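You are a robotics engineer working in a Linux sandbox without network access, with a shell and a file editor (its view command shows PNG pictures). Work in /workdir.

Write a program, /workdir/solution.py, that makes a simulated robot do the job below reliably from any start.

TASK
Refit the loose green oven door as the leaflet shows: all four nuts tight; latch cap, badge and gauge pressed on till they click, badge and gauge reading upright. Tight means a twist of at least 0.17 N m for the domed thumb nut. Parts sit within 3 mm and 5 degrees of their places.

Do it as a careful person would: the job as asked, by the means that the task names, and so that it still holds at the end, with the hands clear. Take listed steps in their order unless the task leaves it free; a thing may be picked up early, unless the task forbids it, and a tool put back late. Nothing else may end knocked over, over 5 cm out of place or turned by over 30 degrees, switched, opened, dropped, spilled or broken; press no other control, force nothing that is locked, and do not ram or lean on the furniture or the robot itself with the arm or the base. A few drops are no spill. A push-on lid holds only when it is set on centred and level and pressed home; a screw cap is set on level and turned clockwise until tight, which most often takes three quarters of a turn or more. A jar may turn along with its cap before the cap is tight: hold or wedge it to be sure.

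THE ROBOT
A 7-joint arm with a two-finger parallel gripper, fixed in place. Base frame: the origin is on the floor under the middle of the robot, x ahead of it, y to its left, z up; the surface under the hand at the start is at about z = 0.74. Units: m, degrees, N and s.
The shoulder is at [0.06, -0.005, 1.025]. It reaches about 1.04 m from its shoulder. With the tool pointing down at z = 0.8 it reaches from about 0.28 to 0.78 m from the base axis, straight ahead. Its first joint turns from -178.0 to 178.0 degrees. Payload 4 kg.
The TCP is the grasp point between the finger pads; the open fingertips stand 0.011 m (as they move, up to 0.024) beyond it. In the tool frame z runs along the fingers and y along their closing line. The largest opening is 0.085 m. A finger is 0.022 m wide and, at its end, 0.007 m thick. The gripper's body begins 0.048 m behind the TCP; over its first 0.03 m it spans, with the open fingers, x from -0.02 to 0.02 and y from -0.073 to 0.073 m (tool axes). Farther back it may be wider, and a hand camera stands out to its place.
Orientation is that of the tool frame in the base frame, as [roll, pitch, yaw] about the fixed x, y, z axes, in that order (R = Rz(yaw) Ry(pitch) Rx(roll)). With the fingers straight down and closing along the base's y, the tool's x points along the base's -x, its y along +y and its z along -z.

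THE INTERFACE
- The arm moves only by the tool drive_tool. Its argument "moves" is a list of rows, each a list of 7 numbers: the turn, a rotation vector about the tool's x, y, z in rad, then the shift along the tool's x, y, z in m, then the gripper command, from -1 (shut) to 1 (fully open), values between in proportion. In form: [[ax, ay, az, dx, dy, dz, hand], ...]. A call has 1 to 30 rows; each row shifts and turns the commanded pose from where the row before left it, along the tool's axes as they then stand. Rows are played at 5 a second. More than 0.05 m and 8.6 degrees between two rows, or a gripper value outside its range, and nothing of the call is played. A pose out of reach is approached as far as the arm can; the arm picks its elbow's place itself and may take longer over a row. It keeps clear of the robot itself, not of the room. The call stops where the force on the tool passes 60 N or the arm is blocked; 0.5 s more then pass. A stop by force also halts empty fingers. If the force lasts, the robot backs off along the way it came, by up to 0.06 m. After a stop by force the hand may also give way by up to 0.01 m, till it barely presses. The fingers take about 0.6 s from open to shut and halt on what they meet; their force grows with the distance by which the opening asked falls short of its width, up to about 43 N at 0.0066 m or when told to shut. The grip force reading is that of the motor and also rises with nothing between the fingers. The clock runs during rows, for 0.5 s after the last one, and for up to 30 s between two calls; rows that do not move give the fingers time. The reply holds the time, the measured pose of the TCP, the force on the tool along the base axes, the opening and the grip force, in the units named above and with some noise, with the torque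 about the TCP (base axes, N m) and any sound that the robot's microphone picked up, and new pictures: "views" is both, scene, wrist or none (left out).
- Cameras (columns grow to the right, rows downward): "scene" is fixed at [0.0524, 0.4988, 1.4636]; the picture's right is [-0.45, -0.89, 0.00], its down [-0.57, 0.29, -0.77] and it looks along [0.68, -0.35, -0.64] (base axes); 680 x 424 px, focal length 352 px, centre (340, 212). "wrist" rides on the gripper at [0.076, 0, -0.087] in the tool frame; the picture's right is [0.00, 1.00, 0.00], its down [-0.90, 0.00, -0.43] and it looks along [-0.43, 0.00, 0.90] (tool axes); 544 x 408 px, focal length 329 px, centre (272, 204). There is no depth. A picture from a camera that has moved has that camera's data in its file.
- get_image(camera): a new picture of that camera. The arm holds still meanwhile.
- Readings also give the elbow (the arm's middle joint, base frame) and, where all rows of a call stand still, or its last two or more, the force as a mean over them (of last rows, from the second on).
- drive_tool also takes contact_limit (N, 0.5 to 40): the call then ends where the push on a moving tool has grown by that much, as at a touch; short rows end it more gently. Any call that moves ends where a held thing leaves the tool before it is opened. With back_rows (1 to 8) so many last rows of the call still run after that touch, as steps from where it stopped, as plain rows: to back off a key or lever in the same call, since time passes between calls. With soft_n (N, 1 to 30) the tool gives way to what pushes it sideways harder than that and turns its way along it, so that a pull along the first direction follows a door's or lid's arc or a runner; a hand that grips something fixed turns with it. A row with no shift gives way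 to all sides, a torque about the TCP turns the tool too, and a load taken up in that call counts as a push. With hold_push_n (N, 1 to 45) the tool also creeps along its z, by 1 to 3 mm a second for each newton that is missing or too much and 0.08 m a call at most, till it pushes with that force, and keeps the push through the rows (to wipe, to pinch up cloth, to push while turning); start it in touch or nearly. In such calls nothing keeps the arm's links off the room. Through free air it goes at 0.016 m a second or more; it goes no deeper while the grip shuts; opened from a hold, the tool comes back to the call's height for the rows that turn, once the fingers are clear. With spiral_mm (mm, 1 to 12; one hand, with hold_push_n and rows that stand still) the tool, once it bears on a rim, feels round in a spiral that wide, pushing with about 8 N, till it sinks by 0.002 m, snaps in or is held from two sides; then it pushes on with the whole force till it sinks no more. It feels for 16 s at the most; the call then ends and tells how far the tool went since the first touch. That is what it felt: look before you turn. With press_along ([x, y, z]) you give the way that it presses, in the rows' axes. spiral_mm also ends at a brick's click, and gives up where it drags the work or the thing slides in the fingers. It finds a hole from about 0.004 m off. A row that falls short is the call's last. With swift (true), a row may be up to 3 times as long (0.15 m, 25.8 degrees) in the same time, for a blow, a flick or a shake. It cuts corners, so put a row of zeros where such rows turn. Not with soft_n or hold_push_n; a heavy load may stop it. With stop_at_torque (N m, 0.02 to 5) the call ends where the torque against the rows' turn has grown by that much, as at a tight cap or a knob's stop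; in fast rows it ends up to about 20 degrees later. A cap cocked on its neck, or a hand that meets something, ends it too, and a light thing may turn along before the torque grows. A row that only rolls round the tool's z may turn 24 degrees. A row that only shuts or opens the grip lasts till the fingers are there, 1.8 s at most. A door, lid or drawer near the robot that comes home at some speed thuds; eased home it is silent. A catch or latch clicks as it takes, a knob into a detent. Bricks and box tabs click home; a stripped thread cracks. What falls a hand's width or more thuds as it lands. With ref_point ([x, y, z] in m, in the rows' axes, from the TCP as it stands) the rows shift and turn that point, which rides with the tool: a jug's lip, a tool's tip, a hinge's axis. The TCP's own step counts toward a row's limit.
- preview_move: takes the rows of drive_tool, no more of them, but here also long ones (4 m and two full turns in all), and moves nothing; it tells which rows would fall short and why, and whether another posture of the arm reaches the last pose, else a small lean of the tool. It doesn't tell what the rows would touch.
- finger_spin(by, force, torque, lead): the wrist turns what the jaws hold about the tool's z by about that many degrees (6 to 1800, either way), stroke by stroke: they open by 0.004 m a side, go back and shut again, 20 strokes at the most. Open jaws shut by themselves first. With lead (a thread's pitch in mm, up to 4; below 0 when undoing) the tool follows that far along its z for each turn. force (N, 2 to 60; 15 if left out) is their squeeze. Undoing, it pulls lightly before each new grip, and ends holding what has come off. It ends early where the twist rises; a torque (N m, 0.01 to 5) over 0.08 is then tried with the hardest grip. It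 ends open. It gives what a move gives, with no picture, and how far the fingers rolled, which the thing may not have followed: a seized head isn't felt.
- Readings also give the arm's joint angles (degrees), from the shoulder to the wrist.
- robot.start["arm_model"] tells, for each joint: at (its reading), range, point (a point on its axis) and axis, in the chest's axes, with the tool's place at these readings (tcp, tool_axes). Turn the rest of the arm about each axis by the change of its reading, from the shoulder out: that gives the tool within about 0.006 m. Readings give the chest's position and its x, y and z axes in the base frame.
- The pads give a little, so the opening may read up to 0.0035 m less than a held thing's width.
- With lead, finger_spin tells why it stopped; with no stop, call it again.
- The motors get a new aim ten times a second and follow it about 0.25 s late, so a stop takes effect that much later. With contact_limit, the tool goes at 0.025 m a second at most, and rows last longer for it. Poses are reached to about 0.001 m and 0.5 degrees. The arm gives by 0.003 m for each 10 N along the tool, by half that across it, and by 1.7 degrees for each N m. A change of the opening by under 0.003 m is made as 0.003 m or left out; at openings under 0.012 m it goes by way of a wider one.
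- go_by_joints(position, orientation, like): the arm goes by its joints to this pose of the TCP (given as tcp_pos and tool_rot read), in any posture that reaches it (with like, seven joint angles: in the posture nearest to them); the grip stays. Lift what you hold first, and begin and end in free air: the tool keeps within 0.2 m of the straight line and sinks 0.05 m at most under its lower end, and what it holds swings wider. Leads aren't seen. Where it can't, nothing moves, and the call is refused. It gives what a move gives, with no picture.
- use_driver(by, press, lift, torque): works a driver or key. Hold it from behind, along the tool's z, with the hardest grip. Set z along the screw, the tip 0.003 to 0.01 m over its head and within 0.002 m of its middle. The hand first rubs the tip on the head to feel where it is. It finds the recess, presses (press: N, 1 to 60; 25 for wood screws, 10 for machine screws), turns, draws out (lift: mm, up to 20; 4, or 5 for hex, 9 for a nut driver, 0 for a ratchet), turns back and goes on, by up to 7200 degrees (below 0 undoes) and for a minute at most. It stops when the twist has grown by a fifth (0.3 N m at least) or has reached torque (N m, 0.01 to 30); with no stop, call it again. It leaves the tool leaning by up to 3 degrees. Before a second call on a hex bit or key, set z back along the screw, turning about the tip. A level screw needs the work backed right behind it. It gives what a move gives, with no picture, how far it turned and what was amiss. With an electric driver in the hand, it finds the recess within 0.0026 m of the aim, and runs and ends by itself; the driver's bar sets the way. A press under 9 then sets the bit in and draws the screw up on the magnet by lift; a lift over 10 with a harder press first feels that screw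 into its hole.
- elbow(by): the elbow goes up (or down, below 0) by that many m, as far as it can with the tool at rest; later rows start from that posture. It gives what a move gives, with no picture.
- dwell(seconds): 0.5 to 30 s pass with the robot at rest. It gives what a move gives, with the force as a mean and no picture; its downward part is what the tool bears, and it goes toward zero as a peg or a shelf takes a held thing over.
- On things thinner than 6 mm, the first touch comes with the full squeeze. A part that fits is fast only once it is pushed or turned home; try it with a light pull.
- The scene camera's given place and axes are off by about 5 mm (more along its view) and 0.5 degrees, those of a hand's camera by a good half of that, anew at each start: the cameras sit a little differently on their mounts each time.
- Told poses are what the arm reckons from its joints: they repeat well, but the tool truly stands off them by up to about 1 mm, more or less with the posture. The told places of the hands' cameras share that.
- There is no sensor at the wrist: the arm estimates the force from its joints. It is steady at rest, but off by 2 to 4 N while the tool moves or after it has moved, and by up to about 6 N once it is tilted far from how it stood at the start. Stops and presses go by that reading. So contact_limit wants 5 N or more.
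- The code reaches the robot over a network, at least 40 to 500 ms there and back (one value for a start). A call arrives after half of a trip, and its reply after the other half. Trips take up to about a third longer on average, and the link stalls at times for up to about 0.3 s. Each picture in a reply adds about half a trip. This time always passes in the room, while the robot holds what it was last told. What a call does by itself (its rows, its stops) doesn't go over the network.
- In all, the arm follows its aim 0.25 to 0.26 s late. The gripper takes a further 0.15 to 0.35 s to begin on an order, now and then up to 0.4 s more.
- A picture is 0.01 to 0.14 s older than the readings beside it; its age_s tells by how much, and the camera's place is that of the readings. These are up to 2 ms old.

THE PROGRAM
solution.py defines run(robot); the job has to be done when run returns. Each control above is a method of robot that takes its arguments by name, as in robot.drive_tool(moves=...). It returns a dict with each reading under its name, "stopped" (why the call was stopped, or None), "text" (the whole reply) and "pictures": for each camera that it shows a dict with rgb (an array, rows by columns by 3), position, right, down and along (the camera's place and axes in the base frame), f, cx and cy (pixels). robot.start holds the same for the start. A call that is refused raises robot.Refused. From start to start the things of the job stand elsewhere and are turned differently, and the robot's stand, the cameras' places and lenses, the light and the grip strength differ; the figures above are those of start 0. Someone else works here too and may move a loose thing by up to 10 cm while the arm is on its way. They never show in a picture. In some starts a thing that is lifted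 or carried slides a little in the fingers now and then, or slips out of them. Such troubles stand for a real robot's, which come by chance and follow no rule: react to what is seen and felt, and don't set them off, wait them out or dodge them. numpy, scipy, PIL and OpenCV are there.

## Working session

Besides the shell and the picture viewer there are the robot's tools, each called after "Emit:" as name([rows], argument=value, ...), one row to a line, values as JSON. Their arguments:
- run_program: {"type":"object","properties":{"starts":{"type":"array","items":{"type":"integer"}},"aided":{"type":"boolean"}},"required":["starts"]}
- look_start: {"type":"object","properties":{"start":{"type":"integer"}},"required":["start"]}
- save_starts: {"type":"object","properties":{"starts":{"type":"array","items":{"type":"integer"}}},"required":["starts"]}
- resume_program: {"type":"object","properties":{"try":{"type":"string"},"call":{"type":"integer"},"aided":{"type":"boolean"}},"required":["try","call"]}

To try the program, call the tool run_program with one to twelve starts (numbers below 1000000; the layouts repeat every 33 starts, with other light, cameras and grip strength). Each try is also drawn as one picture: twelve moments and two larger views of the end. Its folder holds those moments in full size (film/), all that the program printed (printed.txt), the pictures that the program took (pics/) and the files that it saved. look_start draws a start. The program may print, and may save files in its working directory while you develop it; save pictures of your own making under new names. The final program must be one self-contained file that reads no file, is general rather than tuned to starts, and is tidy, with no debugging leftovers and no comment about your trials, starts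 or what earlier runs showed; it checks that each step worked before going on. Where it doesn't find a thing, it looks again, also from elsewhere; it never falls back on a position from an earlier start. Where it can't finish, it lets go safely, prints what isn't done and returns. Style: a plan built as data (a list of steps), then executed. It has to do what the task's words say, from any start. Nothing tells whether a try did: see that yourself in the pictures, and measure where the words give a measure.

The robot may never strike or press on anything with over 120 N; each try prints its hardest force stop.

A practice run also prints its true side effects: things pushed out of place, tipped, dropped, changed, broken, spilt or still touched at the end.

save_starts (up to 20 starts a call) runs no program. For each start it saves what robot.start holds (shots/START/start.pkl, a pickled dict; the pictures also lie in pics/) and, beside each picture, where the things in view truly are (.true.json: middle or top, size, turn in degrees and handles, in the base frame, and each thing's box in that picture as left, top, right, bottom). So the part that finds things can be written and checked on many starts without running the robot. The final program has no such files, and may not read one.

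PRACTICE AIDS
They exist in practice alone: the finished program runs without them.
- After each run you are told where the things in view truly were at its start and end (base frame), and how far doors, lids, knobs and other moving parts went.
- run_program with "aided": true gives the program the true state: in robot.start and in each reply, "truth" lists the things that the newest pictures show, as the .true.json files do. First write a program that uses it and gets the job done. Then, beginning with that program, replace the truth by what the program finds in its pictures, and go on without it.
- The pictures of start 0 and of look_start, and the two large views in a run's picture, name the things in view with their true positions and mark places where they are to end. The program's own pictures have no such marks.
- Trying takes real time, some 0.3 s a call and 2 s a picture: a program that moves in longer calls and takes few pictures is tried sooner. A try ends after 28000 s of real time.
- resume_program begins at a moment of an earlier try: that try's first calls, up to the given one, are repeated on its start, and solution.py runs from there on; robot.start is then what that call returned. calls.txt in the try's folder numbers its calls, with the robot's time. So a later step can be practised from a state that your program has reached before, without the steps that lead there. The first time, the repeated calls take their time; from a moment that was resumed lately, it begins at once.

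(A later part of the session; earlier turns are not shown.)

```bash
cd /workdir/dev/src; cat a0_head.py a_geometry.py b_arm.py c_shapes.py
```

```text
"""Refits the loose oven door: hinge straps, latch, handle, heat gauge and name badge, as the leaflet shows.

The fixed camera gives a first guess of the door; a tour with the hand's camera fixes it and finds the loose parts.
Each step of PLAN then takes a part, sets it on its pins, screws it tight or presses it till it clicks, and checks
the result by touch, sound or sight. A part that has moved, slipped or fallen over is looked for and taken anew.
Poses are 4 x 4 matrices in metres; shapes, seats and clearances are in mm.
"""
import itertools
from dataclasses import dataclass

import cv2
import numpy as np
from scipy.spatial import ConvexHull, cKDTree
from scipy.spatial.transform import Rotation as Rot

MM = 1e-3
TABLE = 0.74
inv, norm = np.linalg.inv, np.linalg.norm


class Trouble(Exception):
    """A step did not work."""


# ---------------------------------------------------------------- geometry

def pose(p=(0, 0, 0), yaw=0.0):
    T = np.eye(4)
    c, s = np.cos(np.radians(yaw)), np.sin(np.radians(yaw))
    T[:2, :2], T[:3, 3] = [[c, -s], [s, c]], p
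    return T


def screw(shift=(0, 0, 0), turn=(0, 0, 0)):
    T = np.eye(4)
    T[:3, :3], T[:3, 3] = Rot.from_rotvec(turn).as_matrix(), shift
    return T


def apply(T, points):
    return np.asarray(points, float) @ T[:3, :3].T + T[:3, 3]


def raised(T, height):
    return pose((0, 0, height)) @ T


def wrap(angle):
    return (angle + 180.0) % 360.0 - 180.0


def heading(T):
    return np.degrees(np.arctan2(T[1, 0], T[0, 0]))


def turn_of(T):
    return Rot.from_matrix(T[:3, :3]).as_rotvec()


def close(A, B, mm, degrees):
    miss = inv(A) @ B
    return norm(miss[:3, 3]) < mm * MM and norm(turn_of(miss)) < np.radians(degrees)


def downward(p, yaw, lean=0.0):
    """Tool pose with the fingers down and the camera towards yaw; lean swings the fingers that way."""
    return pose(p, yaw) @ screw(turn=(0, -np.radians(lean), 0)) @ np.diag([1.0, -1.0, -1.0, 1.0])


def tilt_and_yaw(T):
    axis = np.cross((0, 0, -1.0), T[:3, 2])
    tilt = axis / max(norm(axis), 1e-9) * np.arctan2(norm(axis), -T[2, 2])
    return tilt, heading(screw(turn=-tilt) @ T)


# ---------------------------------------------------------------- the arm

SHOULDER = np.array([0.06, 0.0, 1.025])
UPPER_ARM, FOREARM, HAND = 0.421, 0.314, 0.310
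NEAREST, FARTHEST, WRIST_BEND = 0.26, 0.722, 112.0
OPEN, RELEASE = 85 * MM, 13 * MM
CAMERA_AT, CAMERA_AXIS = np.array([0.076, 0, -0.086]), np.array([-0.43, 0, 0.903])


def wrist_of(T):
    """The wrist's centre, from the shoulder."""
    return T[:3, 3] - HAND * T[:3, 2] - SHOULDER


def bearing(T):
    x, y, _ = wrist_of(T)
    return np.degrees(np.arctan2(y, x))


def winding(T):
    """About how far the last joint is turned from its middle."""
    return wrap(tilt_and_yaw(T)[1] - bearing(T))


def forearm(T):
    """The forearm's direction with the elbow up."""
    w = wrist_of(T)
    d = np.clip(norm(w), NEAREST, FARTHEST)
    slope = np.arcsin(w[2] / norm(w)) - np.arccos((FOREARM ** 2 + d ** 2 - UPPER_ARM ** 2) / (2 * FOREARM * d))
    return np.r_[np.cos(slope) * w[:2] / norm(w[:2]), np.sin(slope)]


def stretch(T):
    """+1 where a pose is too far for the arm, -1 where it is too near, else 0."""
    d = norm(wrist_of(T))
    if not NEAREST < d < FARTHEST:
        return 1 if d > NEAREST else -1
    return int(forearm(T) @ T[:3, 2] < np.cos(np.radians(WRIST_BEND)))


def reachable(T):
    return not stretch(T) and not stretch(raised(T, 0.04)) and abs(winding(T)) < 150


def strain(T):
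    """A cost that grows near the last joint's end, near a flip of the wrist and near the camera's mast."""
    x, y, _ = np.cross(forearm(T), T[:3, 2]) @ T[:3, :3]
    plain = winding(T)
    flip = wrap(np.degrees(np.arctan2(x, -y)) - plain)
    wound = max(abs(plain), abs(plain + wrap(2 * flip) / 2))
    return (wound / 40 + (max(wound - 115, 0) / 6) ** 2 + min(abs(flip) / 25, 3.5) ** 2
            + (max(abs(bearing(T)) - 88, 0) / 3) ** 2)


def within_reach(T):
    """The pose, shifted towards or away from the robot as far as the arm needs."""
    T = T.copy()
    outward = wrist_of(T)[:2] / norm(wrist_of(T)[:2])
    for _ in range(150):
        if not stretch(T):
            break
        T[:2, 3] -= stretch(T) * 2 * MM * outward
    return T


def vantage(target, yaw, lean, distance):
    """A tool pose whose camera looks at target, swung about it where the arm needs that."""
    T = pose(target) @ downward((0, 0, 0), yaw, lean) @ pose(-CAMERA_AXIS * distance - CAMERA_AT)
    for _ in range(25):
        if not stretch(T):
            break
        across = np.cross(wrist_of(T), (0, 0, 1.0))
        swing = screw(turn=across / norm(across) * np.radians(2) * stretch(T))
        T = pose(target) @ swing @ pose(-np.asarray(target)) @ T
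    return within_reach(T)


class Arm:
    """Turns goals into rows and keeps track of the pose that the robot was told."""

    def __init__(self, robot):
        self.robot, self.opening, self.clicked, self.cramped = robot, OPEN, False, False
        self.note(robot.start)

    def note(self, reply, aim=None):
        self.reply, heard = reply, str(reply.get('heard'))
        if 'snap' in heard or 'pop' in heard:               # a part goes home, or springs out
            self.clicked = heard.rfind('snap') > heard.rfind('pop')
        self.at = screw(reply['tcp_pos'], Rot.from_euler('xyz', reply['tool_rot'], degrees=True).as_rotvec())
        if aim is None or reply['stopped'] or not close(aim, self.at, 2.5, 1.5):
            self.aim, self.landings = self.at, 1
        else:
            miss, self.landings = inv(aim) @ self.at, min(self.landings + 1, 6)
            self.aim = aim @ screw(miss[:3, 3] / self.landings, turn_of(miss) / self.landings)
        return reply

    @property
    def width(self):
        return self.reply['grip_width']

    def rows(self, path):
        steps = [inv(a) @ b for a, b in zip([self.aim] + path, path)]
        return [[*map(float, turn_of(s)), *map(float, s[:3, 3]), float(2 * self.opening / OPEN - 1)] for s in steps]

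    def play(self, path, **options):
        """Drives through a list of poses; options hold for the last call."""
        while True:
            now, path = path[:30], path[30:]
            reply = self.note(self.robot.drive_tool(moves=self.rows(now), **({} if path else options)), now[-1])
            if not path or reply['stopped'] or not close(self.aim, now[-1], 30, 8):
                return reply
            path = [now[-1], *path]

    def set_fingers(self, opening, **options):
        self.opening = opening
        return self.note(self.play([self.aim], **options))

    def bear(self, push, rows, **options):
        """Pushes along the tool with that force, standing still for so many rows."""
        return self.note(self.play([self.aim] * rows, hold_push_n=push, **options))

    def route(self, goals, step):
        path, beyond = [self.aim], self.reply['joint angles'][6] - winding(self.aim)
        yaw = bearing(self.aim) + winding(self.aim) + 360 * np.sign(beyond) * (abs(beyond) > 270)
        for goal in goals:
            start = path[-1]
            if len(path) > 1 and np.allclose(start, goal):
                continue
            a = np.r_[start[:3, 3], tilt_and_yaw(start)[0], yaw]
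            yaw = bearing(goal) + winding(goal)
            b = np.r_[goal[:3, 3], tilt_and_yaw(goal)[0], yaw]
            turn = np.hypot(b[6] - a[6], np.degrees(norm(b[3:6] - a[3:6])))
            n = int(np.ceil(max(norm(b[:3] - a[:3]) / step, turn / 8.2, 1)))
            while True:
                leg = [within_reach(screw(q[:3], q[3:6]) @ downward((0, 0, 0), q[6]))
                       for q in np.linspace(a, b, n + 1)[1:-1]] + [goal]
                if all(close(p, q, 49, 8.5) for p, q in zip([start] + leg, leg)):
                    break
                if n > 150:
                    raise Trouble('the arm finds no way there')
                n += 1
            path += leg
        return path[1:]

    def can_follow(self, goals):
        """Asks the robot whether the whole way through these poses is in reach."""
        try:
            path = self.route(goals, 0.047)
            thinned = path[::-1 - len(path) // 30][::-1]
            return 'would fall short' not in self.robot.preview_move(moves=self.rows(thinned))
        except (Trouble, self.robot.Refused):
            return False

    def go(self, *goals, step=0.047, rest=0, **options):
        """Moves in free air; makes sure of getting there."""
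        for _ in range(3):
            reply = self.play(self.route(goals, step) + [goals[-1]] * rest, **options)
            if reply['stopped']:
                self.cramped = 'left the tool' not in reply['stopped']
                raise Trouble('the arm was stopped on its way: ' + reply['stopped'])
            if close(goals[-1], self.at, 3, 2):
                return reply
            if not close(goals[-1], self.at, 20, 15):
                break
            goals = goals[-1:]
        self.cramped = True
        raise Trouble('the arm falls short of a pose')

    def head_for(self, goal):
        """Moves towards goal as far as the arm can."""
        self.play(self.route([within_reach(goal)], 0.03))

    def feel(self, goal, step, limit):
        """Moves slowly towards goal, till a touch of so many newtons."""
        self.note(self.play(self.route([goal], step), contact_limit=limit))

    def lift_elbow(self):
        if abs(self.reply['joint angles'][2]) > 30:
            self.note(self.robot.elbow(by=0.2))

    def flipped(self):
        *_, roll, _, wound = self.reply['joint angles']
        return max(abs(roll), abs(wrap(wound - winding(self.aim)))) > 110

    def straighten(self):
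        """Rises high, turning towards the front, and takes up the plain posture."""
        towards, wound = np.clip(bearing(self.aim), -70, 70), self.reply['joint angles'][6]
        swing = pose(SHOULDER, towards - bearing(self.aim)) @ pose(-SHOULDER)
        high = swing @ self.aim @ pose(yaw=30 * np.sign(wound) * (abs(wound) > 120))
        self.head_for(raised(self.aim, 0.05))
        self.head_for(downward((*high[:2, 3], TABLE + 0.36), tilt_and_yaw(high)[1]))
        if self.at[2, 3] > TABLE + 0.16:
            self.unwind(towards)
        self.cramped = False

    def unwind(self, towards):
        """Takes up the plain elbow-up posture, high over the table and facing that way."""
        for radius, height, aside in ((0.42, 1.09, 0), (0.50, 1.06, 0), (0.42, 1.10, 25), (0.42, 1.10, -25)):
            yaw = float(towards + aside)
            goal = downward(apply(pose((*SHOULDER[:2], height), yaw), (radius, 0, 0)), yaw, 10)
            angles = Rot.from_matrix(goal[:3, :3]).as_euler('xyz', degrees=True)
            try:
                return self.note(self.robot.go_by_joints(position=goal[:3, 3].tolist(), orientation=angles.tolist(),
                                                         like=[yaw, 15, 0, 90, 0, 65, 0]))
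            except self.robot.Refused:
                continue


# ---------------------------------------------------------------- shapes (in mm)

def lattice(xs, ys, zs, spacing):
    axes = [np.linspace(a, b, int(np.ceil((b - a) / spacing)) + 1) for a, b in (xs, ys, zs)]
    return np.stack(np.meshgrid(*axes), -1).reshape(-1, 3)


def circle(r, z, x=0.0, y=0.0, n=32):
    a = np.arange(n) * 2 * np.pi / n
    return np.c_[x + r * np.cos(a), y + r * np.sin(a), np.full(n, z)]


def turned(profile, x=0.0, y=0.0, n=32):
    return np.vstack([circle(r, z, x, y, n) for r, z in profile])


def oblong(x0, x1, width, z, radii, inset=0.0, y=0.0):
    (left, right), h = radii, width / 2
    corners = [(x1 - right, h - right, right), (x0 + left, h - left, left),
               (x0 + left, left - h, left), (x1 - right, right - h, right)]
    return np.array([(cx + max(r - inset, 0.05) * np.cos(a), y + cy + max(r - inset, 0.05) * np.sin(a), z)
                     for k, (cx, cy, r) in enumerate(corners) for a in (k + np.linspace(0, 1, 6)) * np.pi / 2])


def slab(x0, x1, width, z0, z1, radii, fillet, y=0.0):
    return np.vstack([oblong(x0, x1, width, z, radii, fillet * (1 - np.cos(a)), y)
                      for a in np.linspace(0, np.pi / 2, 4 if fillet > 2 else 2)
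                      for z in (z0 + fillet * (1 - np.sin(a)), z1 - fillet * (1 - np.sin(a)))])


def pin(x, y, r, foot, top):
    return turned([(r, foot), (r, top - 1.1), (r - 1.1, top)], x, y, 16)


class Rim:
    """A closed line on a thing; dark where its inside is darker than its outside."""

    def __init__(self, points, weight=1.0, dark=False):
        self.points, self.weight, self.dark = points * MM, weight, dark
        self.skin = self.points[::4]

    def ahead(self, depth):
        """Its corners, cut back to where depth is positive."""
        return self.points if depth.min() > 0 else self.points[:0]

    def line(self, pixels):
        return np.arange(len(pixels))

    def hides(self, eye, points):
        return np.zeros(len(points), bool)


class Lump(Rim):
    """A convex piece of a thing, seen by its outline."""

    def __init__(self, points, weight=1.0, dark=False):
        super().__init__(points, weight, dark)
        self.faces = np.unique(ConvexHull(self.points).equations.round(7), axis=0)
        low, high = self.points.min(0), self.points.max(0)
        skin = lattice((low[0], high[0]), (low[1], high[1]), (0, 0), 4.5 * MM)
        roof = self.faces[self.faces[:, 2] > 0.05]
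        skin[:, 2] = (-(skin @ roof[:, :3].T + roof[:, 3]) / roof[:, 2]).min(1)
        self.skin = np.vstack([skin[(skin @ self.faces[:, :3].T + self.faces[:, 3]).max(1) < 0.5 * MM],
                               self.points[self.points[:, 2] > (low[2] + high[2]) / 2 - MM][::2]])

    def ahead(self, depth):
        front, back = depth > 0, depth <= 0
        t = (depth[front, None] / (depth[front, None] - depth[back][::8]))[..., None]
        cut = self.points[front, None] * (1 - t) + self.points[back][::8] * t
        return np.vstack([self.points[front], cut[::2].reshape(-1, 3)])

    def line(self, pixels):
        return cv2.convexHull(pixels.astype(np.float32), clockwise=True, returnPoints=False)[:, 0]

    def hides(self, eye, points):
        a = self.faces[:, :3] @ eye + self.faces[:, 3] + 0.4 * MM
        b = points @ self.faces[:, :3].T + self.faces[:, 3] + 0.4 * MM
        t = a / (a - b + 1e-12)
        enter = np.where((a > 0) & (b <= 0), t, 0).max(1)
        leave = np.where((a <= 0) & (b > 0), t, 1).min(1)
        return (enter < leave) & ~((a > 0) & (b > 0)).any(1)


def hidden(shape, T, eye, points):
    eye, points = apply(inv(T), eye), apply(inv(T), points)
    return np.any([piece.hides(eye, points) for piece in shape], axis=0)


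def skin(shape, T):
    """Points all over the upper side of a shape."""
    return apply(T, np.vstack([piece.skin for piece in shape]))


def underside(shape, T):
    """The height of a shape's lowest point."""
    return min(apply(T, piece.points)[:, 2].min() for piece in shape)


LEAFLET = [Rim(np.array([(-210, 0, 0), (210, 0, 0)]), 0.3),
           *[Rim(np.array([(u, 0, 0), (u, v, z)])) for u in (-210, 210) for v, z in ((100, 198), (193, 1))]]
DOOR_BOX, DOOR_TOP, DOOR_TONE = np.array([-194.65, 194.65, -134.4, 134.4]), 34.0, -0.8
DOOR = [Lump(slab(-194.65, 194.65, 268.8, 0, DOOR_TOP, (10, 10), 9.9), 0.3, dark=True),
        Lump(slab(-180, -166, 28, DOOR_TOP, 41.3, (0.6, 0.6), 0.5, y=-60)),
        Rim(circle(23.5, 38, 25, 70)), Rim(circle(27, 38, 25, 70)),
        Lump(pin(-95, -60, 3.6, DOOR_TOP, 58)),
        *[Lump(pin(135, v, 3.0, DOOR_TOP, 54)) for v in (75, -75)],
        *[Lump(pin(102, v, 2.9, DOOR_TOP, 42)) for v in (75, -75)],
        *[Lump(pin(u, -85, 2.2, DOOR_TOP, 39.5)) for u in (-10, 60)],
        *[Lump(pin(u, 25, 2.9, DOOR_TOP, 80)) for u in (-172, -72)],
        *[Lump(pin(-173, v, 2.5, 41.3, 55)) for v in (-49, -71)]]


@dataclass(eq=False)
class Kind:
    name: str
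    shape: list
    look: list                  # areas seen from above, the outline first, each with its log brightness on the table
    width: float                # between the fingers
    height: float
    length: float = 0.0         # 0 for a round thing
    level: float = 8.0          # the height at which it has that look
    cue: float = 0.1            # how far to go by colour (the straps) or parallax (the rest) instead
    domed: bool = False         # glossy and without edges: the fingers find its middle better than the camera
    upright: object = None      # the same thing the right way up, if this is a way of lying fallen over

    def __post_init__(self):
        self.upright = self.upright or self

    @property
    def fallen(self):
        return self.upright is not self

    @property
    def turns_matter(self):
        return bool(self.length) or self.name == 'gauge'


def _kinds():
    def bar(length, width, radius):
        return oblong(-length / 2, length / 2, width, 0, (radius, radius))

    knuckle = turned([(11.2, -15), (11.2, 15)], n=24)[:, [0, 2, 1]] + (57.3, 0, 11.3)
    yield Kind('hinge strap',
               [Lump(slab(-69, 50, 22.4, 0, 11.3, (5.4, 5.4), 0.8)), Lump(knuckle),
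                Rim(circle(3.75, 11.3, -52.3), dark=True), Rim(circle(3.75, 11.3, -19.3), dark=True)],
               [(bar(138, 23, 5), -0.8), (oblong(46, 69, 32, 0, (2, 2)), -0.8),
                (circle(3.7, 0, -52.3), -1.3), (circle(3.7, 0, -19.3), -1.3)], 22.4, 22.5, 138, cue=0.5)
    yield Kind('nut', [Lump(turned([(12.3, 0), (12.4, 8.8), (10.6, 12), (6.6, 15.6), (2.6, 18)]))],
               [(circle(12.5, 0), -0.17), (circle(10, 0), -0.07), (circle(7.5, 0), 0.05)], 24.2, 18,
               cue=0.6, domed=True)
    yield Kind('latch bush',
               [Lump(turned([(10.7, 0), (10.7, 8)])), Rim(circle(10.5, 8), 0.5), Rim(circle(4.5, 8), dark=True)],
               [(circle(10.7, 0), -0.15), (circle(4.5, 0), -1.0)], 21.6, 8)
    yield Kind('latch bar',
               [Lump(slab(-65, 64, 13.5, 0, 8, (2.8, 5.2), 0.8)), Rim(circle(4.7, 8, 52.2), dark=True),
                Lump(turned([(4.8, 16), (7.7, 19.6), (7.7, 32), (5.8, 34)], 4.2), 2.0, dark=True)],
               [(bar(129, 13.5, 4), -0.05), (circle(4.7, 0, 52.2), -1.0), (circle(8, 0, 4.2), -0.6)], 13.8, 34, 130)
    yield Kind('latch cap', [Lump(turned([(10.9, 0), (11, 10.5), (7.2, 13.9), (2, 15)]), dark=True)],
               [(circle(11.3, 0), -1.1)], 22, 15, domed=True)
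    yield Kind('pillar',
               [Lump(turned([(9.8, 0), (9.8, 26)])), Rim(circle(9.6, 26), 0.5), Rim(circle(3.3, 26), dark=True)],
               [(circle(14, 0), -0.15), (circle(9.8, 0), 0.15), (circle(3.3, 0), -0.9)], 19.4, 26, level=26)
    yield Kind('handle bar',
               [Lump(slab(-66, 64.5, 19.2, 0, 10.5, (4, 8.3), 1.5)),
                Rim(circle(4.3, 10.5, -51.2), dark=True), Rim(circle(4.3, 10.5, 48.8), dark=True)],
               [(oblong(-66, 64.5, 19.2, 0, (4, 8.3)), 0.1),
                (circle(4.3, 0, -51.2), -0.9), (circle(4.3, 0, 48.8), -0.9)], 19.8, 11, 132)
    yield Kind('gauge', [Lump(turned([(21.7, 0), (22, 17.5)])), Rim(circle(20, 17))],
               [(circle(22, 0), 0.15), (circle(8, 0), 0.08)], 44, 18, level=17)
    yield Kind('badge',
               [Lump(slab(-50, 50, 28, 0, 9.7, (0.6, 0.6), 0.5)),
                Rim(oblong(-46, 46, 19.2, 9.7, (1.5, 1.5)), 0.4), Rim(oblong(-47.3, 47.3, 21.6, 9.7, (2.5, 2.5)), 0.4)],
               [(bar(100, 28, 1), 0.1), (bar(80, 8, 1), -0.15)], 28, 10, 100)
    yield Kind('hotplate lid', [Lump(turned([(15.5, 0), (15.5, 6), (10, 10), (3, 11)]))],
               [(circle(15.3, 0), 0.05)], 31, 11, cue=0.5)


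def fallen(kind, tip, tone, bores=(), cue=0.1):
    """The kind tipped over by these degrees about its axes; bores are holes (x, radius) in its underside."""
    pieces = kind.shape + [Rim(circle(r, 0, x)[::-1], dark=True) for x, r in bores]
    points = [apply(screw(turn=np.radians(tip)), piece.points) / MM for piece in pieces]
    low, high = points[0].min(0), points[0].max(0)
    middle = (low + high) / 2 * (not kind.length, 1, 0) + (0, 0, np.vstack(points)[:, 2].min())
    points = [p - middle for p in points]
    top = np.vstack(points)[:, 2].max()
    look = [(p[ConvexHull(p[:, :2]).vertices], min(tone, -0.6) if piece.dark else tone)
            for p, piece in zip(points, pieces) if isinstance(piece, Lump)]
    look += [(p, tone - 0.8) for p, piece in zip(points, pieces) if piece.dark and p[:, 2].min() > top - 0.1]
    inverted = 180 in tip
    return Kind(kind.name, [type(piece)(p, piece.weight, piece.dark) for p, piece in zip(points, pieces)], look,
                high[1] - low[1], top, kind.length or (0.0 if inverted else high[0] - low[0]),
                round(top * (1 if inverted else 0.7)), cue, upright=kind)


STRAP, NUT, BUSH, LATCH, CAP, PILLAR, HANDLE, GAUGE, BADGE, LID = _kinds()
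STRAP_ON_LEFT, STRAP_ON_RIGHT = (fallen(STRAP, (roll, 0, 0), -0.8, cue=0.5) for roll in (-90, 90))
LATCH_ON_LEFT, LATCH_ON_RIGHT = (fallen(LATCH, (roll, 0, 0), -0.05) for roll in (-90, 90))
HANDLE_ON_EDGE = fallen(HANDLE, (90, 0, 0), 0.1)
BADGE_ON_EDGE = fallen(BADGE, (90, 0, 0), 0.1)
BADGE_INVERTED = fallen(BADGE, (180, 0, 0), 0.1, [(-35, 2.7), (35, 2.7)])
GAUGE_ON_SIDE = fallen(GAUGE, (0, 90, 0), 0.0, cue=0.5)
GAUGE_INVERTED = fallen(GAUGE, (0, 180, 0), 0.0)
PILLAR_ON_SIDE = fallen(PILLAR, (0, 90, 0), -0.2, [(0, 3.3)], 0.35)
PILLAR_ON_SIDE.look.append((oblong(-13, 13, 10, 0, (1, 1)), 0.3))
BUSH_ON_SIDE = fallen(BUSH, (0, 90, 0), -0.15)
NUT_ON_SIDE = fallen(NUT, (0, 90, 0), -0.05, [(0, 3.3)], 0.6)
NUT_INVERTED = fallen(NUT, (0, 180, 0), 0.0, [(0, 3.3)])
CAP_ON_SIDE = fallen(CAP, (0, 90, 0), -1.1, [(0, 4.7)])
CAP_INVERTED = fallen(CAP, (0, 180, 0), -0.9, [(0, 4.7)])
PRINTED = GAUGE, BADGE
```

```bash
cd /workdir/dev/src; cat d_views.py e_finding.py
```

```text
# ---------------------------------------------------------------- pictures

def finger_tip(opening):
    """How far the fingertips stand beyond the TCP."""
    return np.sqrt((57.1 * MM) ** 2 - (opening / 2 - 5 * MM) ** 2) - 32.8 * MM


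def finger_pieces(opening):
    """Convex pieces, in the tool frame, that cover both fingers."""
    y, z = opening / 2 / MM, finger_tip(opening) / MM
    pad = [(12, y - 1, z + 2.5), (12, y + 9, z + 2.5), (12, y - 1, z - 38), (12, y + 9, z - 38)]
    back = [(9, y + 5, z - 3), (9, y + 14, z - 6), (15, y + 30, z - 36), (15, y + 2, z - 42)]
    links = [(20, y + 2, z - 38), (20, y + 32, z - 38), (20, y / 2 + 58, z - 62), (20, y / 2 + 58, -80), (20, 6, -66)]
    return [np.array([(sx * a, side * b, c) for a, b, c in piece for sx in (1, -1)]) * MM
            for piece in (pad, back, links) for side in (1, -1)]


class View:
    """A picture with its camera's pose."""

    def __init__(self, picture, mount=np.eye(4), tool=None, opening=None):
        self.rgb = cv2.GaussianBlur(picture['rgb'].astype(np.float32), (0, 0), 0.7)
        self.f, self.centre = picture['f'], np.array([picture['cx'], picture['cy']]) - 0.5
        axes = np.transpose([picture['right'], picture['down'], picture['along']])
        self.told = screw(picture['position'], Rot.from_matrix(axes).as_rotvec())
        self.pose, self.tool = self.told @ mount, tool
        self.gx, self.gy = cv2.Scharr(self.rgb, -1, 1, 0) / 32, cv2.Scharr(self.rgb, -1, 0, 1) / 32
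        self.free = np.pad(np.ones(np.subtract(self.rgb.shape[:2], 6), np.uint8), 3)
        for piece in finger_pieces(opening) if tool is not None else []:
            cv2.fillConvexPoly(self.free, cv2.convexHull(self.project(apply(tool, piece)).round().astype(np.int32)), 0)

    def project(self, points):
        q = apply(inv(self.pose), points)
        return (self.f * q[..., :2] / np.maximum(q[..., 2:], 5 * MM) + self.centre).astype(np.float32)

    def sample(self, image, pixels, how=cv2.INTER_LINEAR):
        if pixels.ndim == 3:
            return cv2.remap(image, pixels.astype(np.float32), None, how)
        return self.sample(image, pixels[None], how)[0]

    def sees(self, pixels):
        return self.sample(self.free, pixels, cv2.INTER_NEAREST) > 0

    def edges(self, shape, T, blockers=()):
        """The shape's visible edges: points on it, their pixels and outward normals, weights, darkness."""
        found, camera = [], inv(self.pose) @ T
        for piece in shape:
            corners = piece.ahead(apply(camera, piece.points)[:, 2] - 35 * MM)
            if len(corners) < 2:
                continue
            pixels = self.project(apply(T, corners))
            i = piece.line(pixels)
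            j = np.roll(i, -1)
            sides = pixels[j] - pixels[i]
            lengths = norm(sides, axis=1) + 1e-9
            ends = np.r_[0, np.cumsum(lengths)]
            s = np.arange(1.0, min(ends[-1], 12000), 2.0)
            k = np.searchsorted(ends, s, 'right') - 1
            depth, t = apply(camera, corners)[:, 2], (s - ends[k]) / lengths[k]
            t = (t * depth[i[k]] / (t * depth[i[k]] + (1 - t) * depth[j[k]]))[:, None]
            points, normals = corners[i[k]] * (1 - t) + corners[j[k]] * t, sides[k][:, ::-1] * (-1, 1)
            found.append(np.c_[points, normals / lengths[k, None], np.full((len(k), 2), (piece.weight, piece.dark))])
        found = np.vstack(found + [np.zeros((0, 7))])
        if len(found):
            found = found[self.sees(self.project(apply(T, found[:, :3])))]
        for other, place in [(shape, T), *blockers]:
            found = found[~hidden(other, place, self.pose[:3, 3], apply(T, found[:, :3]))]
        return found[:, :3], self.project(apply(T, found[:, :3])), found[:, 3:5], found[:, 5], found[:, 6] > 0

    def peaks(self, pixels, normals, dark, reach):
        """Offsets along the normals at which the picture has an edge, and how clear each is."""
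        offsets = np.arange(-reach - 0.5, reach + 0.6, 0.5)
        at = pixels[:, None] + offsets[None, :, None] * normals[:, None]
        gx, gy = (self.sample(g, at, cv2.INTER_CUBIC) for g in (self.gx, self.gy))
        nx, ny = normals[:, 0, None, None], normals[:, 1, None, None]
        across, along = gx * nx + gy * ny, ((gy * nx - gx * ny) ** 2).mean(2)[:, 1:-1]
        steep = np.sqrt((across ** 2).mean(2)) * ~(dark[:, None] & (across.sum(2) < 0))
        before, here, after = steep[:, :-2], steep[:, 1:-1], steep[:, 2:]
        top = (here > before) & (here >= after)
        offsets = offsets[1:-1] + 0.25 * top * (after - before) / np.where(top, 2 * here - before - after, 1)
        clear = top * here / (2 + here / 2 + steep.max(1, keepdims=True) / 2)
        return offsets, clear * (here ** 2 / (here ** 2 + along + 1e-6)) ** 2

    def flow(self, points, normals):
        """How far edges at these points move along their normals as the points shift and turn (mm, mrad)."""
        q = apply(inv(self.pose), points)
        slope = self.f / q[:, 2:] * np.c_[normals, -(normals * q[:, :2]).sum(1) / q[:, 2]]
        return np.c_[slope, np.cross(q, slope)] * MM


def carried_over(T):
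    """Turns a small shift and turn in a frame into the same motion in the frame's parent."""
    R, p = T[:3, :3], T[:3, 3]
    return np.block([[R, np.cross(p, R.T).T], [np.zeros((3, 3)), R]])


def settle(terms, stiffness, start, sigma):
    """Robust least squares over edges that each have several candidates; returns the step and the match."""
    x, match = np.zeros(len(stiffness)), 0.0
    for _ in range(12):
        H, b, best, total = np.diag(stiffness), -stiffness * start, 0.0, 40.0
        for columns, J, offsets, clear, weights in terms:
            liking = clear * np.exp(-(offsets - (J @ x[columns])[:, None]) ** 2 / (2 * sigma ** 2))
            H[np.ix_(columns, columns)] += (J.T * (weights * liking.sum(1))) @ J
            b[columns] += J.T @ (weights * (liking * offsets).sum(1))
            best, total = best + weights @ liking.max(1), total + weights.sum()
        x, match = np.linalg.solve(H, b), best / total
    return x, match


FIXED = 1e7
LYING = np.array([0.02, 0.02, FIXED, FIXED, FIXED, 0.001])
ROUGH, FINE = [(7, 3.5), (5, 2.0), (3, 1.2), (3, 0.8)], [(4, 1.8), (3, 1.1), (3, 0.8)]


def fit(shape, T, views, passes=FINE, stiffness=LYING, blockers=()):
    """Moves the shape onto the edges in the views; returns its pose and how well it matches (0 to 1)."""
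    moved, match = np.zeros(6), 0.0
    for reach, sigma in passes:
        terms = []
        for view in views:
            points, pixels, normals, weights, dark = view.edges(shape, T, blockers)
            if len(points):
                J = view.flow(apply(T, points), normals) @ carried_over(inv(view.pose) @ T)
                terms.append((np.arange(6), J, *view.peaks(pixels, normals, dark, reach), weights))
        step, match = settle(terms, stiffness, moved, sigma)
        T, moved = T @ screw(step[:3] * MM, step[3:] * MM), moved + step
    return T, match


def calibrate(views, door):
    """Fits the door and the hand camera's error on its mount together; returns both, and the match."""
    state = np.zeros(12 + 6 * len(views))
    stiffness = np.r_[LYING, [0.3] * 3, [0.1] * 3, np.tile([40.0] * 3 + [10.0] * 3, len(views))]
    for reach, sigma in [(10, 5), (8, 3.5), (5, 2), (4, 1.3), (3, 0.9), (3, 0.7)]:
        terms = []
        for i, view in enumerate(views):
            points, pixels, normals, weights, dark = view.edges(DOOR, door)
            if len(points):
                flow = view.flow(apply(door, points), normals)
                J = np.c_[flow @ carried_over(inv(view.pose) @ door), -flow, -flow]
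                terms.append((np.r_[:12, 12 + 6 * i:18 + 6 * i], J, *view.peaks(pixels, normals, dark, reach), weights))
        step, match = settle(terms, stiffness, state, sigma)
        state += step
        door = door @ screw(step[:3] * MM, step[3:6] * MM)
        for view, own in zip(views, state[12:].reshape(-1, 6) + state[6:12]):
            view.pose = view.told @ screw(own[:3] * MM, own[3:] * MM)
    return door, screw(state[6:9] * MM, state[9:12] * MM), match


# ---------------------------------------------------------------- finding things

def grid(frame, box, cell, height):
    u, v = np.meshgrid(np.arange(box[0], box[1], cell), np.arange(box[2], box[3], cell))
    return apply(frame, np.dstack([u, v, np.full(u.shape, height)]) * MM)


def within(frame, box, points):
    x, y, _ = np.moveaxis(apply(inv(frame), points), -1, 0) / MM
    return (box[0] < x) & (x < box[1]) & (box[2] < y) & (y < box[3])


def blur(image, sigma):
    return cv2.GaussianBlur(image, (0, 0), sigma)


def greenness(views, points):
    """How much greener than the light things round them the points of a level plane look (0 to 1)."""
    green, seen = np.zeros((2, *points.shape[:2]), np.float32)
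    for view in views:
        rgb = blur(view.rgb, 1.0) + 8
        tint, light, pixels = np.log(rgb[..., 1] / rgb[..., 0]), rgb.mean(2), view.project(points)
        tint -= np.median(tint[light >= np.percentile(light, 75)])
        green += view.sample(np.clip((tint - 0.03) / 0.12, 0, 1), pixels) * view.sees(pixels)
        seen += view.sees(pixels)
    return np.where(seen > 0, green / np.maximum(seen, 1), 0.3).astype(np.float32)


def spot_door(views, centre, reach, cell):
    """The door's rough pose near centre, by its colour, with its long edge facing the robot."""
    points = grid(pose((*centre[:2], TABLE)), (-reach, reach, -reach, reach), cell, DOOR_TOP - 6)
    green = greenness(views, points)
    x, y = np.meshgrid(*[np.arange(-(280 // cell), 280 // cell + 1) * cell] * 2)
    best = -1.0, None
    for yaw in np.arange(0, 180, 1.5):
        c, s = np.cos(np.radians(yaw)), np.sin(np.radians(yaw))
        outside = np.maximum(abs(x * c + y * s) - 195, abs(y * c - x * s) - 135)
        body = np.clip(0.5 - outside / cell, 0, 1)
        border = (1 - body) * (outside < 24)
        match = cv2.filter2D(green, -1, body / body.sum() - 0.6 * border / border.sum())
        if match.max() > best[0]:
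            best = match.max(), pose((*points.reshape(-1, 3)[match.argmax(), :2], TABLE), yaw)
    match, door = best
    return door @ pose(yaw=0 if door[:3, 1] @ (door[:3, 3] - SHOULDER) > 0 else 180), match


def spot_leaflet(views, door):
    """The pose of the leaflet that leans behind the door."""
    fits = [fit(LEAFLET, door @ pose((u * MM, 0.165, 0)), views, [(12, 6), (6, 3), (3, 1.2)], LYING / 4)
            for u in range(-100, 101, 20)]
    return max(fits, key=lambda found: found[1])[0]


def flattened(views, points, fine, coarse, area=True):
    """Each view's local contrast within an area of a level plane, and its weight there."""
    contrast, weights = np.zeros((2, len(views), *points.shape[:2]), np.float32)
    for i, view in enumerate(views):
        pixels, ray = view.project(points), view.pose[:3, 3] - points
        seen = cv2.erode((view.sees(pixels) & area).astype(np.float32), None)
        light = np.log(view.sample(view.rgb, pixels).mean(2) + 10) * seen
        contrast[i] = blur(light, fine) / (blur(seen, fine) + 1e-6) - blur(light, coarse) / (blur(seen, coarse) + 1e-6)
        weights[i] = seen * (ray[..., 2] / norm(ray, axis=2)) ** 3
    return contrast, weights


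def relief(views, points, area):
    """Local contrast on a level plane, averaged over the views."""
    contrast, weights = flattened(views, points, 0.4, 12, area)
    return (contrast.clip(-0.3, 0.3) * weights ** 2).sum(0) / ((weights ** 2).sum(0) + 0.02)


def parallax(views, points):
    """How much the views disagree about a level plane: they do where a thing stands on it."""
    contrast, weights = flattened(views, points, 1.3, 5)
    contrast, total = contrast.clip(-0.2, 0.2), weights.sum(0) + 1e-6
    mean = (contrast * weights).sum(0) / total
    spread = ((contrast - mean) ** 2 * weights).sum(0) / (total - (weights ** 2).sum(0) / total + 1e-3)
    return np.sqrt(blur(spread, 2) / (0.15 * blur(mean ** 2, 2) + 4e-4)).clip(0, 2.5) / 2.5


def likeness(kind, ground):
    """What relief and a cue show of a kind with its shadow on a ground that bright, and the window for them."""
    half = int(max(kind.length, kind.width) / 2) + 18
    light, body = np.zeros((2, 8 * half + 4, 8 * half + 4), np.float32)
    for area, tone in kind.look:
        for image, value in ((light, tone - ground), (body, 1.0)):
            cv2.fillConvexPoly(image, ((area[:, :2] + half) * 4 + 1.5).round().astype(np.int32), value)
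    gap = cv2.distanceTransform((body == 0).astype(np.uint8), cv2.DIST_L2, 5) / 4
    light -= 0.33 * np.exp(-gap / 6) * (gap > 0)
    light, gap = (cv2.resize(image, None, fx=0.25, fy=0.25, interpolation=cv2.INTER_AREA) for image in (light, gap))
    light = blur(light, 1.0) - cv2.GaussianBlur(light, (0, 0), 12, borderType=cv2.BORDER_CONSTANT)
    return light.clip(-0.3, 0.3), 0.7 * (1 - gap / 7).clip(0, 1), ((15 - gap) / 4).clip(0, 1)


def correlation(image, pattern, window):
    window = window / window.sum()
    pattern = pattern - (pattern * window).sum()
    shared, mean, square = (cv2.filter2D(part, -1, kernel, borderType=cv2.BORDER_REPLICATE)
                            for part, kernel in ((image, pattern * window), (image, window), (image ** 2, window)))
    own = (pattern ** 2 * window).sum()
    return shared / np.sqrt(own * (np.maximum(square - mean ** 2, 0) + 0.1 * own))


def candidates(kind, maps, allowed, frame, box, ground):
    """The poses within the box at which the maps (relief and a cue) look most like the kind, and how much."""
    cell, images = 1 + int(kind.length // 50), likeness(kind, ground)
    maps, half = [blur(image, 0.5 * cell)[::cell, ::cell] for image in maps], len(images[0]) // 2
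    images, scores = [blur(image, 0.5 * cell) for image in images], []
    yaws = np.arange(0, 360, 15 / cell) if kind.length else [0.0]
    for yaw in yaws:
        back = pose((half, half, 0), -yaw) @ np.diag([cell, cell, 1, 1]) @ pose((-(half // cell), -(half // cell), 0))
        light, body, window = (cv2.warpAffine(image, back[:2, [0, 1, 3]], (2 * (half // cell) + 1,) * 2,
                                              flags=cv2.INTER_LINEAR | cv2.WARP_INVERSE_MAP) for image in images)
        share = 0.6 * (kind.upright is not STRAP) if ground else kind.cue
        scores.append((1 - share) * correlation(maps[0], light, window).clip(0.25, 1)
                      + share * correlation(maps[1], body, window))
    best, turn, found = np.where(allowed[::cell, ::cell], np.max(scores, 0), -1.0), np.argmax(scores, 0), []
    while len(found) < (5 if kind.length else 24 if kind is NUT else 10) and best.max() > 0.2:
        row, column = np.unravel_index(best.argmax(), best.shape)
        where = np.array([box[0] + column * cell, box[2] + row * cell, 0]) * MM
        found.append((frame @ pose(where, yaws[turn[row, column]]), float(best.max())))
        cv2.circle(best, (int(column), int(row)), int(max(14, kind.length / 4) / cell), -1.0, -1)
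    return found


def ink(kind):
    """The print on the gauge or the badge, at four cells a mm."""
    image = np.zeros((161, 161) if kind is GAUGE else (65, 353), np.uint8)

    def cell(x, y):
        return round(4 * x) + image.shape[1] // 2, round(4 * y) + image.shape[0] // 2

    def write(text, edges, bottom, top):
        for letter, left, right in zip(text, edges, edges[1:]):
            glyph = cv2.putText(np.zeros((90, 90), np.uint8), letter, (12, 70), cv2.FONT_HERSHEY_TRIPLEX, 2, 255, 6)
            x, y, w, h = cv2.boundingRect(glyph)
            (x0, y0), (x1, y1) = cell(left + 0.3, bottom), cell(right - 0.3, top)
            image[y0:y1, x0:x1] = cv2.resize(glyph[y:y + h, x:x + w][::-1], (x1 - x0, y1 - y0),
                                             interpolation=cv2.INTER_AREA)

    if kind is BADGE:
        write('CAPSTOWELL', (-40.3, -32.3, -23.7, -16.5, -10.2, -2.5, 5.8, 17, 24.8, 32.6, 40.3), -4, 4)
    else:
        write('OVEN', (-8, -3.8, -0.1, 3.3, 7.3), -13.3, -9.5)
        for i, angle in enumerate(np.radians(np.arange(202.5, -23, -22.5))):
            way = np.array([np.cos(angle), np.sin(angle)])
            cv2.line(image, cell(*way * (15 if i % 2 else 12.7)), cell(*way * 18), 200, 2, cv2.LINE_AA)
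        cv2.line(image, cell(0, -2.2), cell(-17, -6.7), 255, 3, cv2.LINE_AA)
        cv2.circle(image, cell(0, -2.2), 9, 255, -1, cv2.LINE_AA)
        cv2.fillConvexPoly(image, np.array([cell(-3.2, 7.2), cell(3, 7.2), cell(0, 11.5)]), 220, cv2.LINE_AA)
    return image.astype(np.float32) / 255


def read_print(kind, T, view, reach=8):
    """The gauge's or the badge's pose by its print, within reach (mm) of T; also tells how well the print shows."""
    pattern = ink(kind)
    pattern = blur(pattern, 8) - blur(pattern, 2)
    (rows, columns), level = np.array(pattern.shape) // 2, 17 if kind is GAUGE else 9.7
    y, x = np.mgrid[-rows:rows + 1, -columns:columns + 1]
    face = np.hypot(x, y) < 75 if kind is GAUGE else abs(y) < 26
    box = np.array([-columns, columns + 0.5, -rows, rows + 0.5]) / 4 + np.multiply(reach, (-1, 1, -1, 1))
    light = np.log(view.rgb[..., 1] + 10)

    def match(yaw):
        pixels = view.project(grid(T @ pose(yaw=yaw), box, 0.25, level))
        flat = view.sample(light, pixels)
        flat = (flat - blur(flat, 8)) * view.sees(pixels)
        shared, square = (cv2.matchTemplate(a, b.astype(np.float32), cv2.TM_CCORR)
                          for a, b in ((flat, pattern * face), (flat ** 2, face)))
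        _, score, _, cell = cv2.minMaxLoc(shared / np.sqrt((square.clip(0) + 1e-3) * (pattern[face] ** 2).sum()))
        return score, yaw, (np.array(cell) / 4 - reach) * MM

    score, yaw, shift = max(map(match, range(0, 360, 4 if kind is GAUGE else 180)))
    if kind is GAUGE:
        score, yaw, shift = max(map(match, yaw + np.arange(-3, 3.1, 0.5)))
    return T @ pose(yaw=yaw) @ pose((*shift, 0)), score


@dataclass(eq=False)
class Part:
    kind: Kind
    pose: np.ndarray
    score: float = 0.0
    tumbled: bool = False       # it may lie otherwise than its kind says

    @property
    def on_door(self):
        return self.pose[2, 3] > TABLE + 10 * MM

    def spine(self):
        half = max(self.kind.length - self.kind.width, 0) / 2 * MM
        return apply(self.pose, np.linspace((-half, 0, 0), (half, 0, 0), 15))

    def overlaps(self, other):
        gaps = norm((self.spine()[:, None] - other.spine())[..., :2], axis=2)
        return gaps.min() < (self.kind.width + other.kind.width) * 0.4 * MM


def outline(kind, T):
    """The kind's shape as it shows at that pose: nothing is darker than the door."""
    if T[2, 3] < TABLE + 10 * MM:
        return kind.shape
    return [Lump(piece.points / MM, piece.weight) if isinstance(piece, Lump) and piece.dark else piece
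            for piece in kind.shape]


def hollowness(shape, T, views):
    """How much darker than its rim the clearest of a shape's holes looks."""
    contrasts = [0.0]
    for view, piece in itertools.product(views, shape):
        rim = apply(T, piece.points)
        if piece.dark and not isinstance(piece, Lump) and not hidden(shape, T, view.pose[:3, 3], rim).any():
            inner, outer = (view.sample(view.rgb, view.project(rim * size + rim.mean(0) * (1 - size))).mean(1) + 8
                            for size in (0.5, 1.6))
            contrasts.append(np.percentile(np.log(outer / inner), 25))
    return max(contrasts)


def sightings(kinds, views, frame, box, allowed, blockers):
    """Parts of these kinds that may lie within the box on the frame's level, the table's or the door's."""
    on_door, floor, found = frame[2, 3] > TABLE + 10 * MM, grid(frame, box, 1.0, 0), []
    area = within(frame, DOOR_BOX - (-8, 8, -8, 8), floor) | (not on_door)
    reliefs = {level: relief(views, grid(frame, box, 1.0, level), area) for level in {kind.level for kind in kinds}}
    standing, green = parallax(views, floor), greenness(views, grid(frame, box, 1.0, 8))
    for kind in kinds:
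        cue = 1 - green if on_door else green if kind.upright is STRAP else standing
        for T, likely in candidates(kind, (reliefs[kind.level], cue), allowed, frame, box, DOOR_TONE * on_door):
            near = [view for view in views if view.sees(view.project(T[None, :3, 3]))[0]]
            fitted, match = max((fit(outline(kind, T), T @ pose(yaw=yaw), near, ROUGH, blockers=blockers)
                                 for yaw in ((0, 180) if kind.length else (0,))), key=lambda one: one[1])
            found.append(Part(kind, T if kind is NUT else fitted, likely + match))
    return found
```

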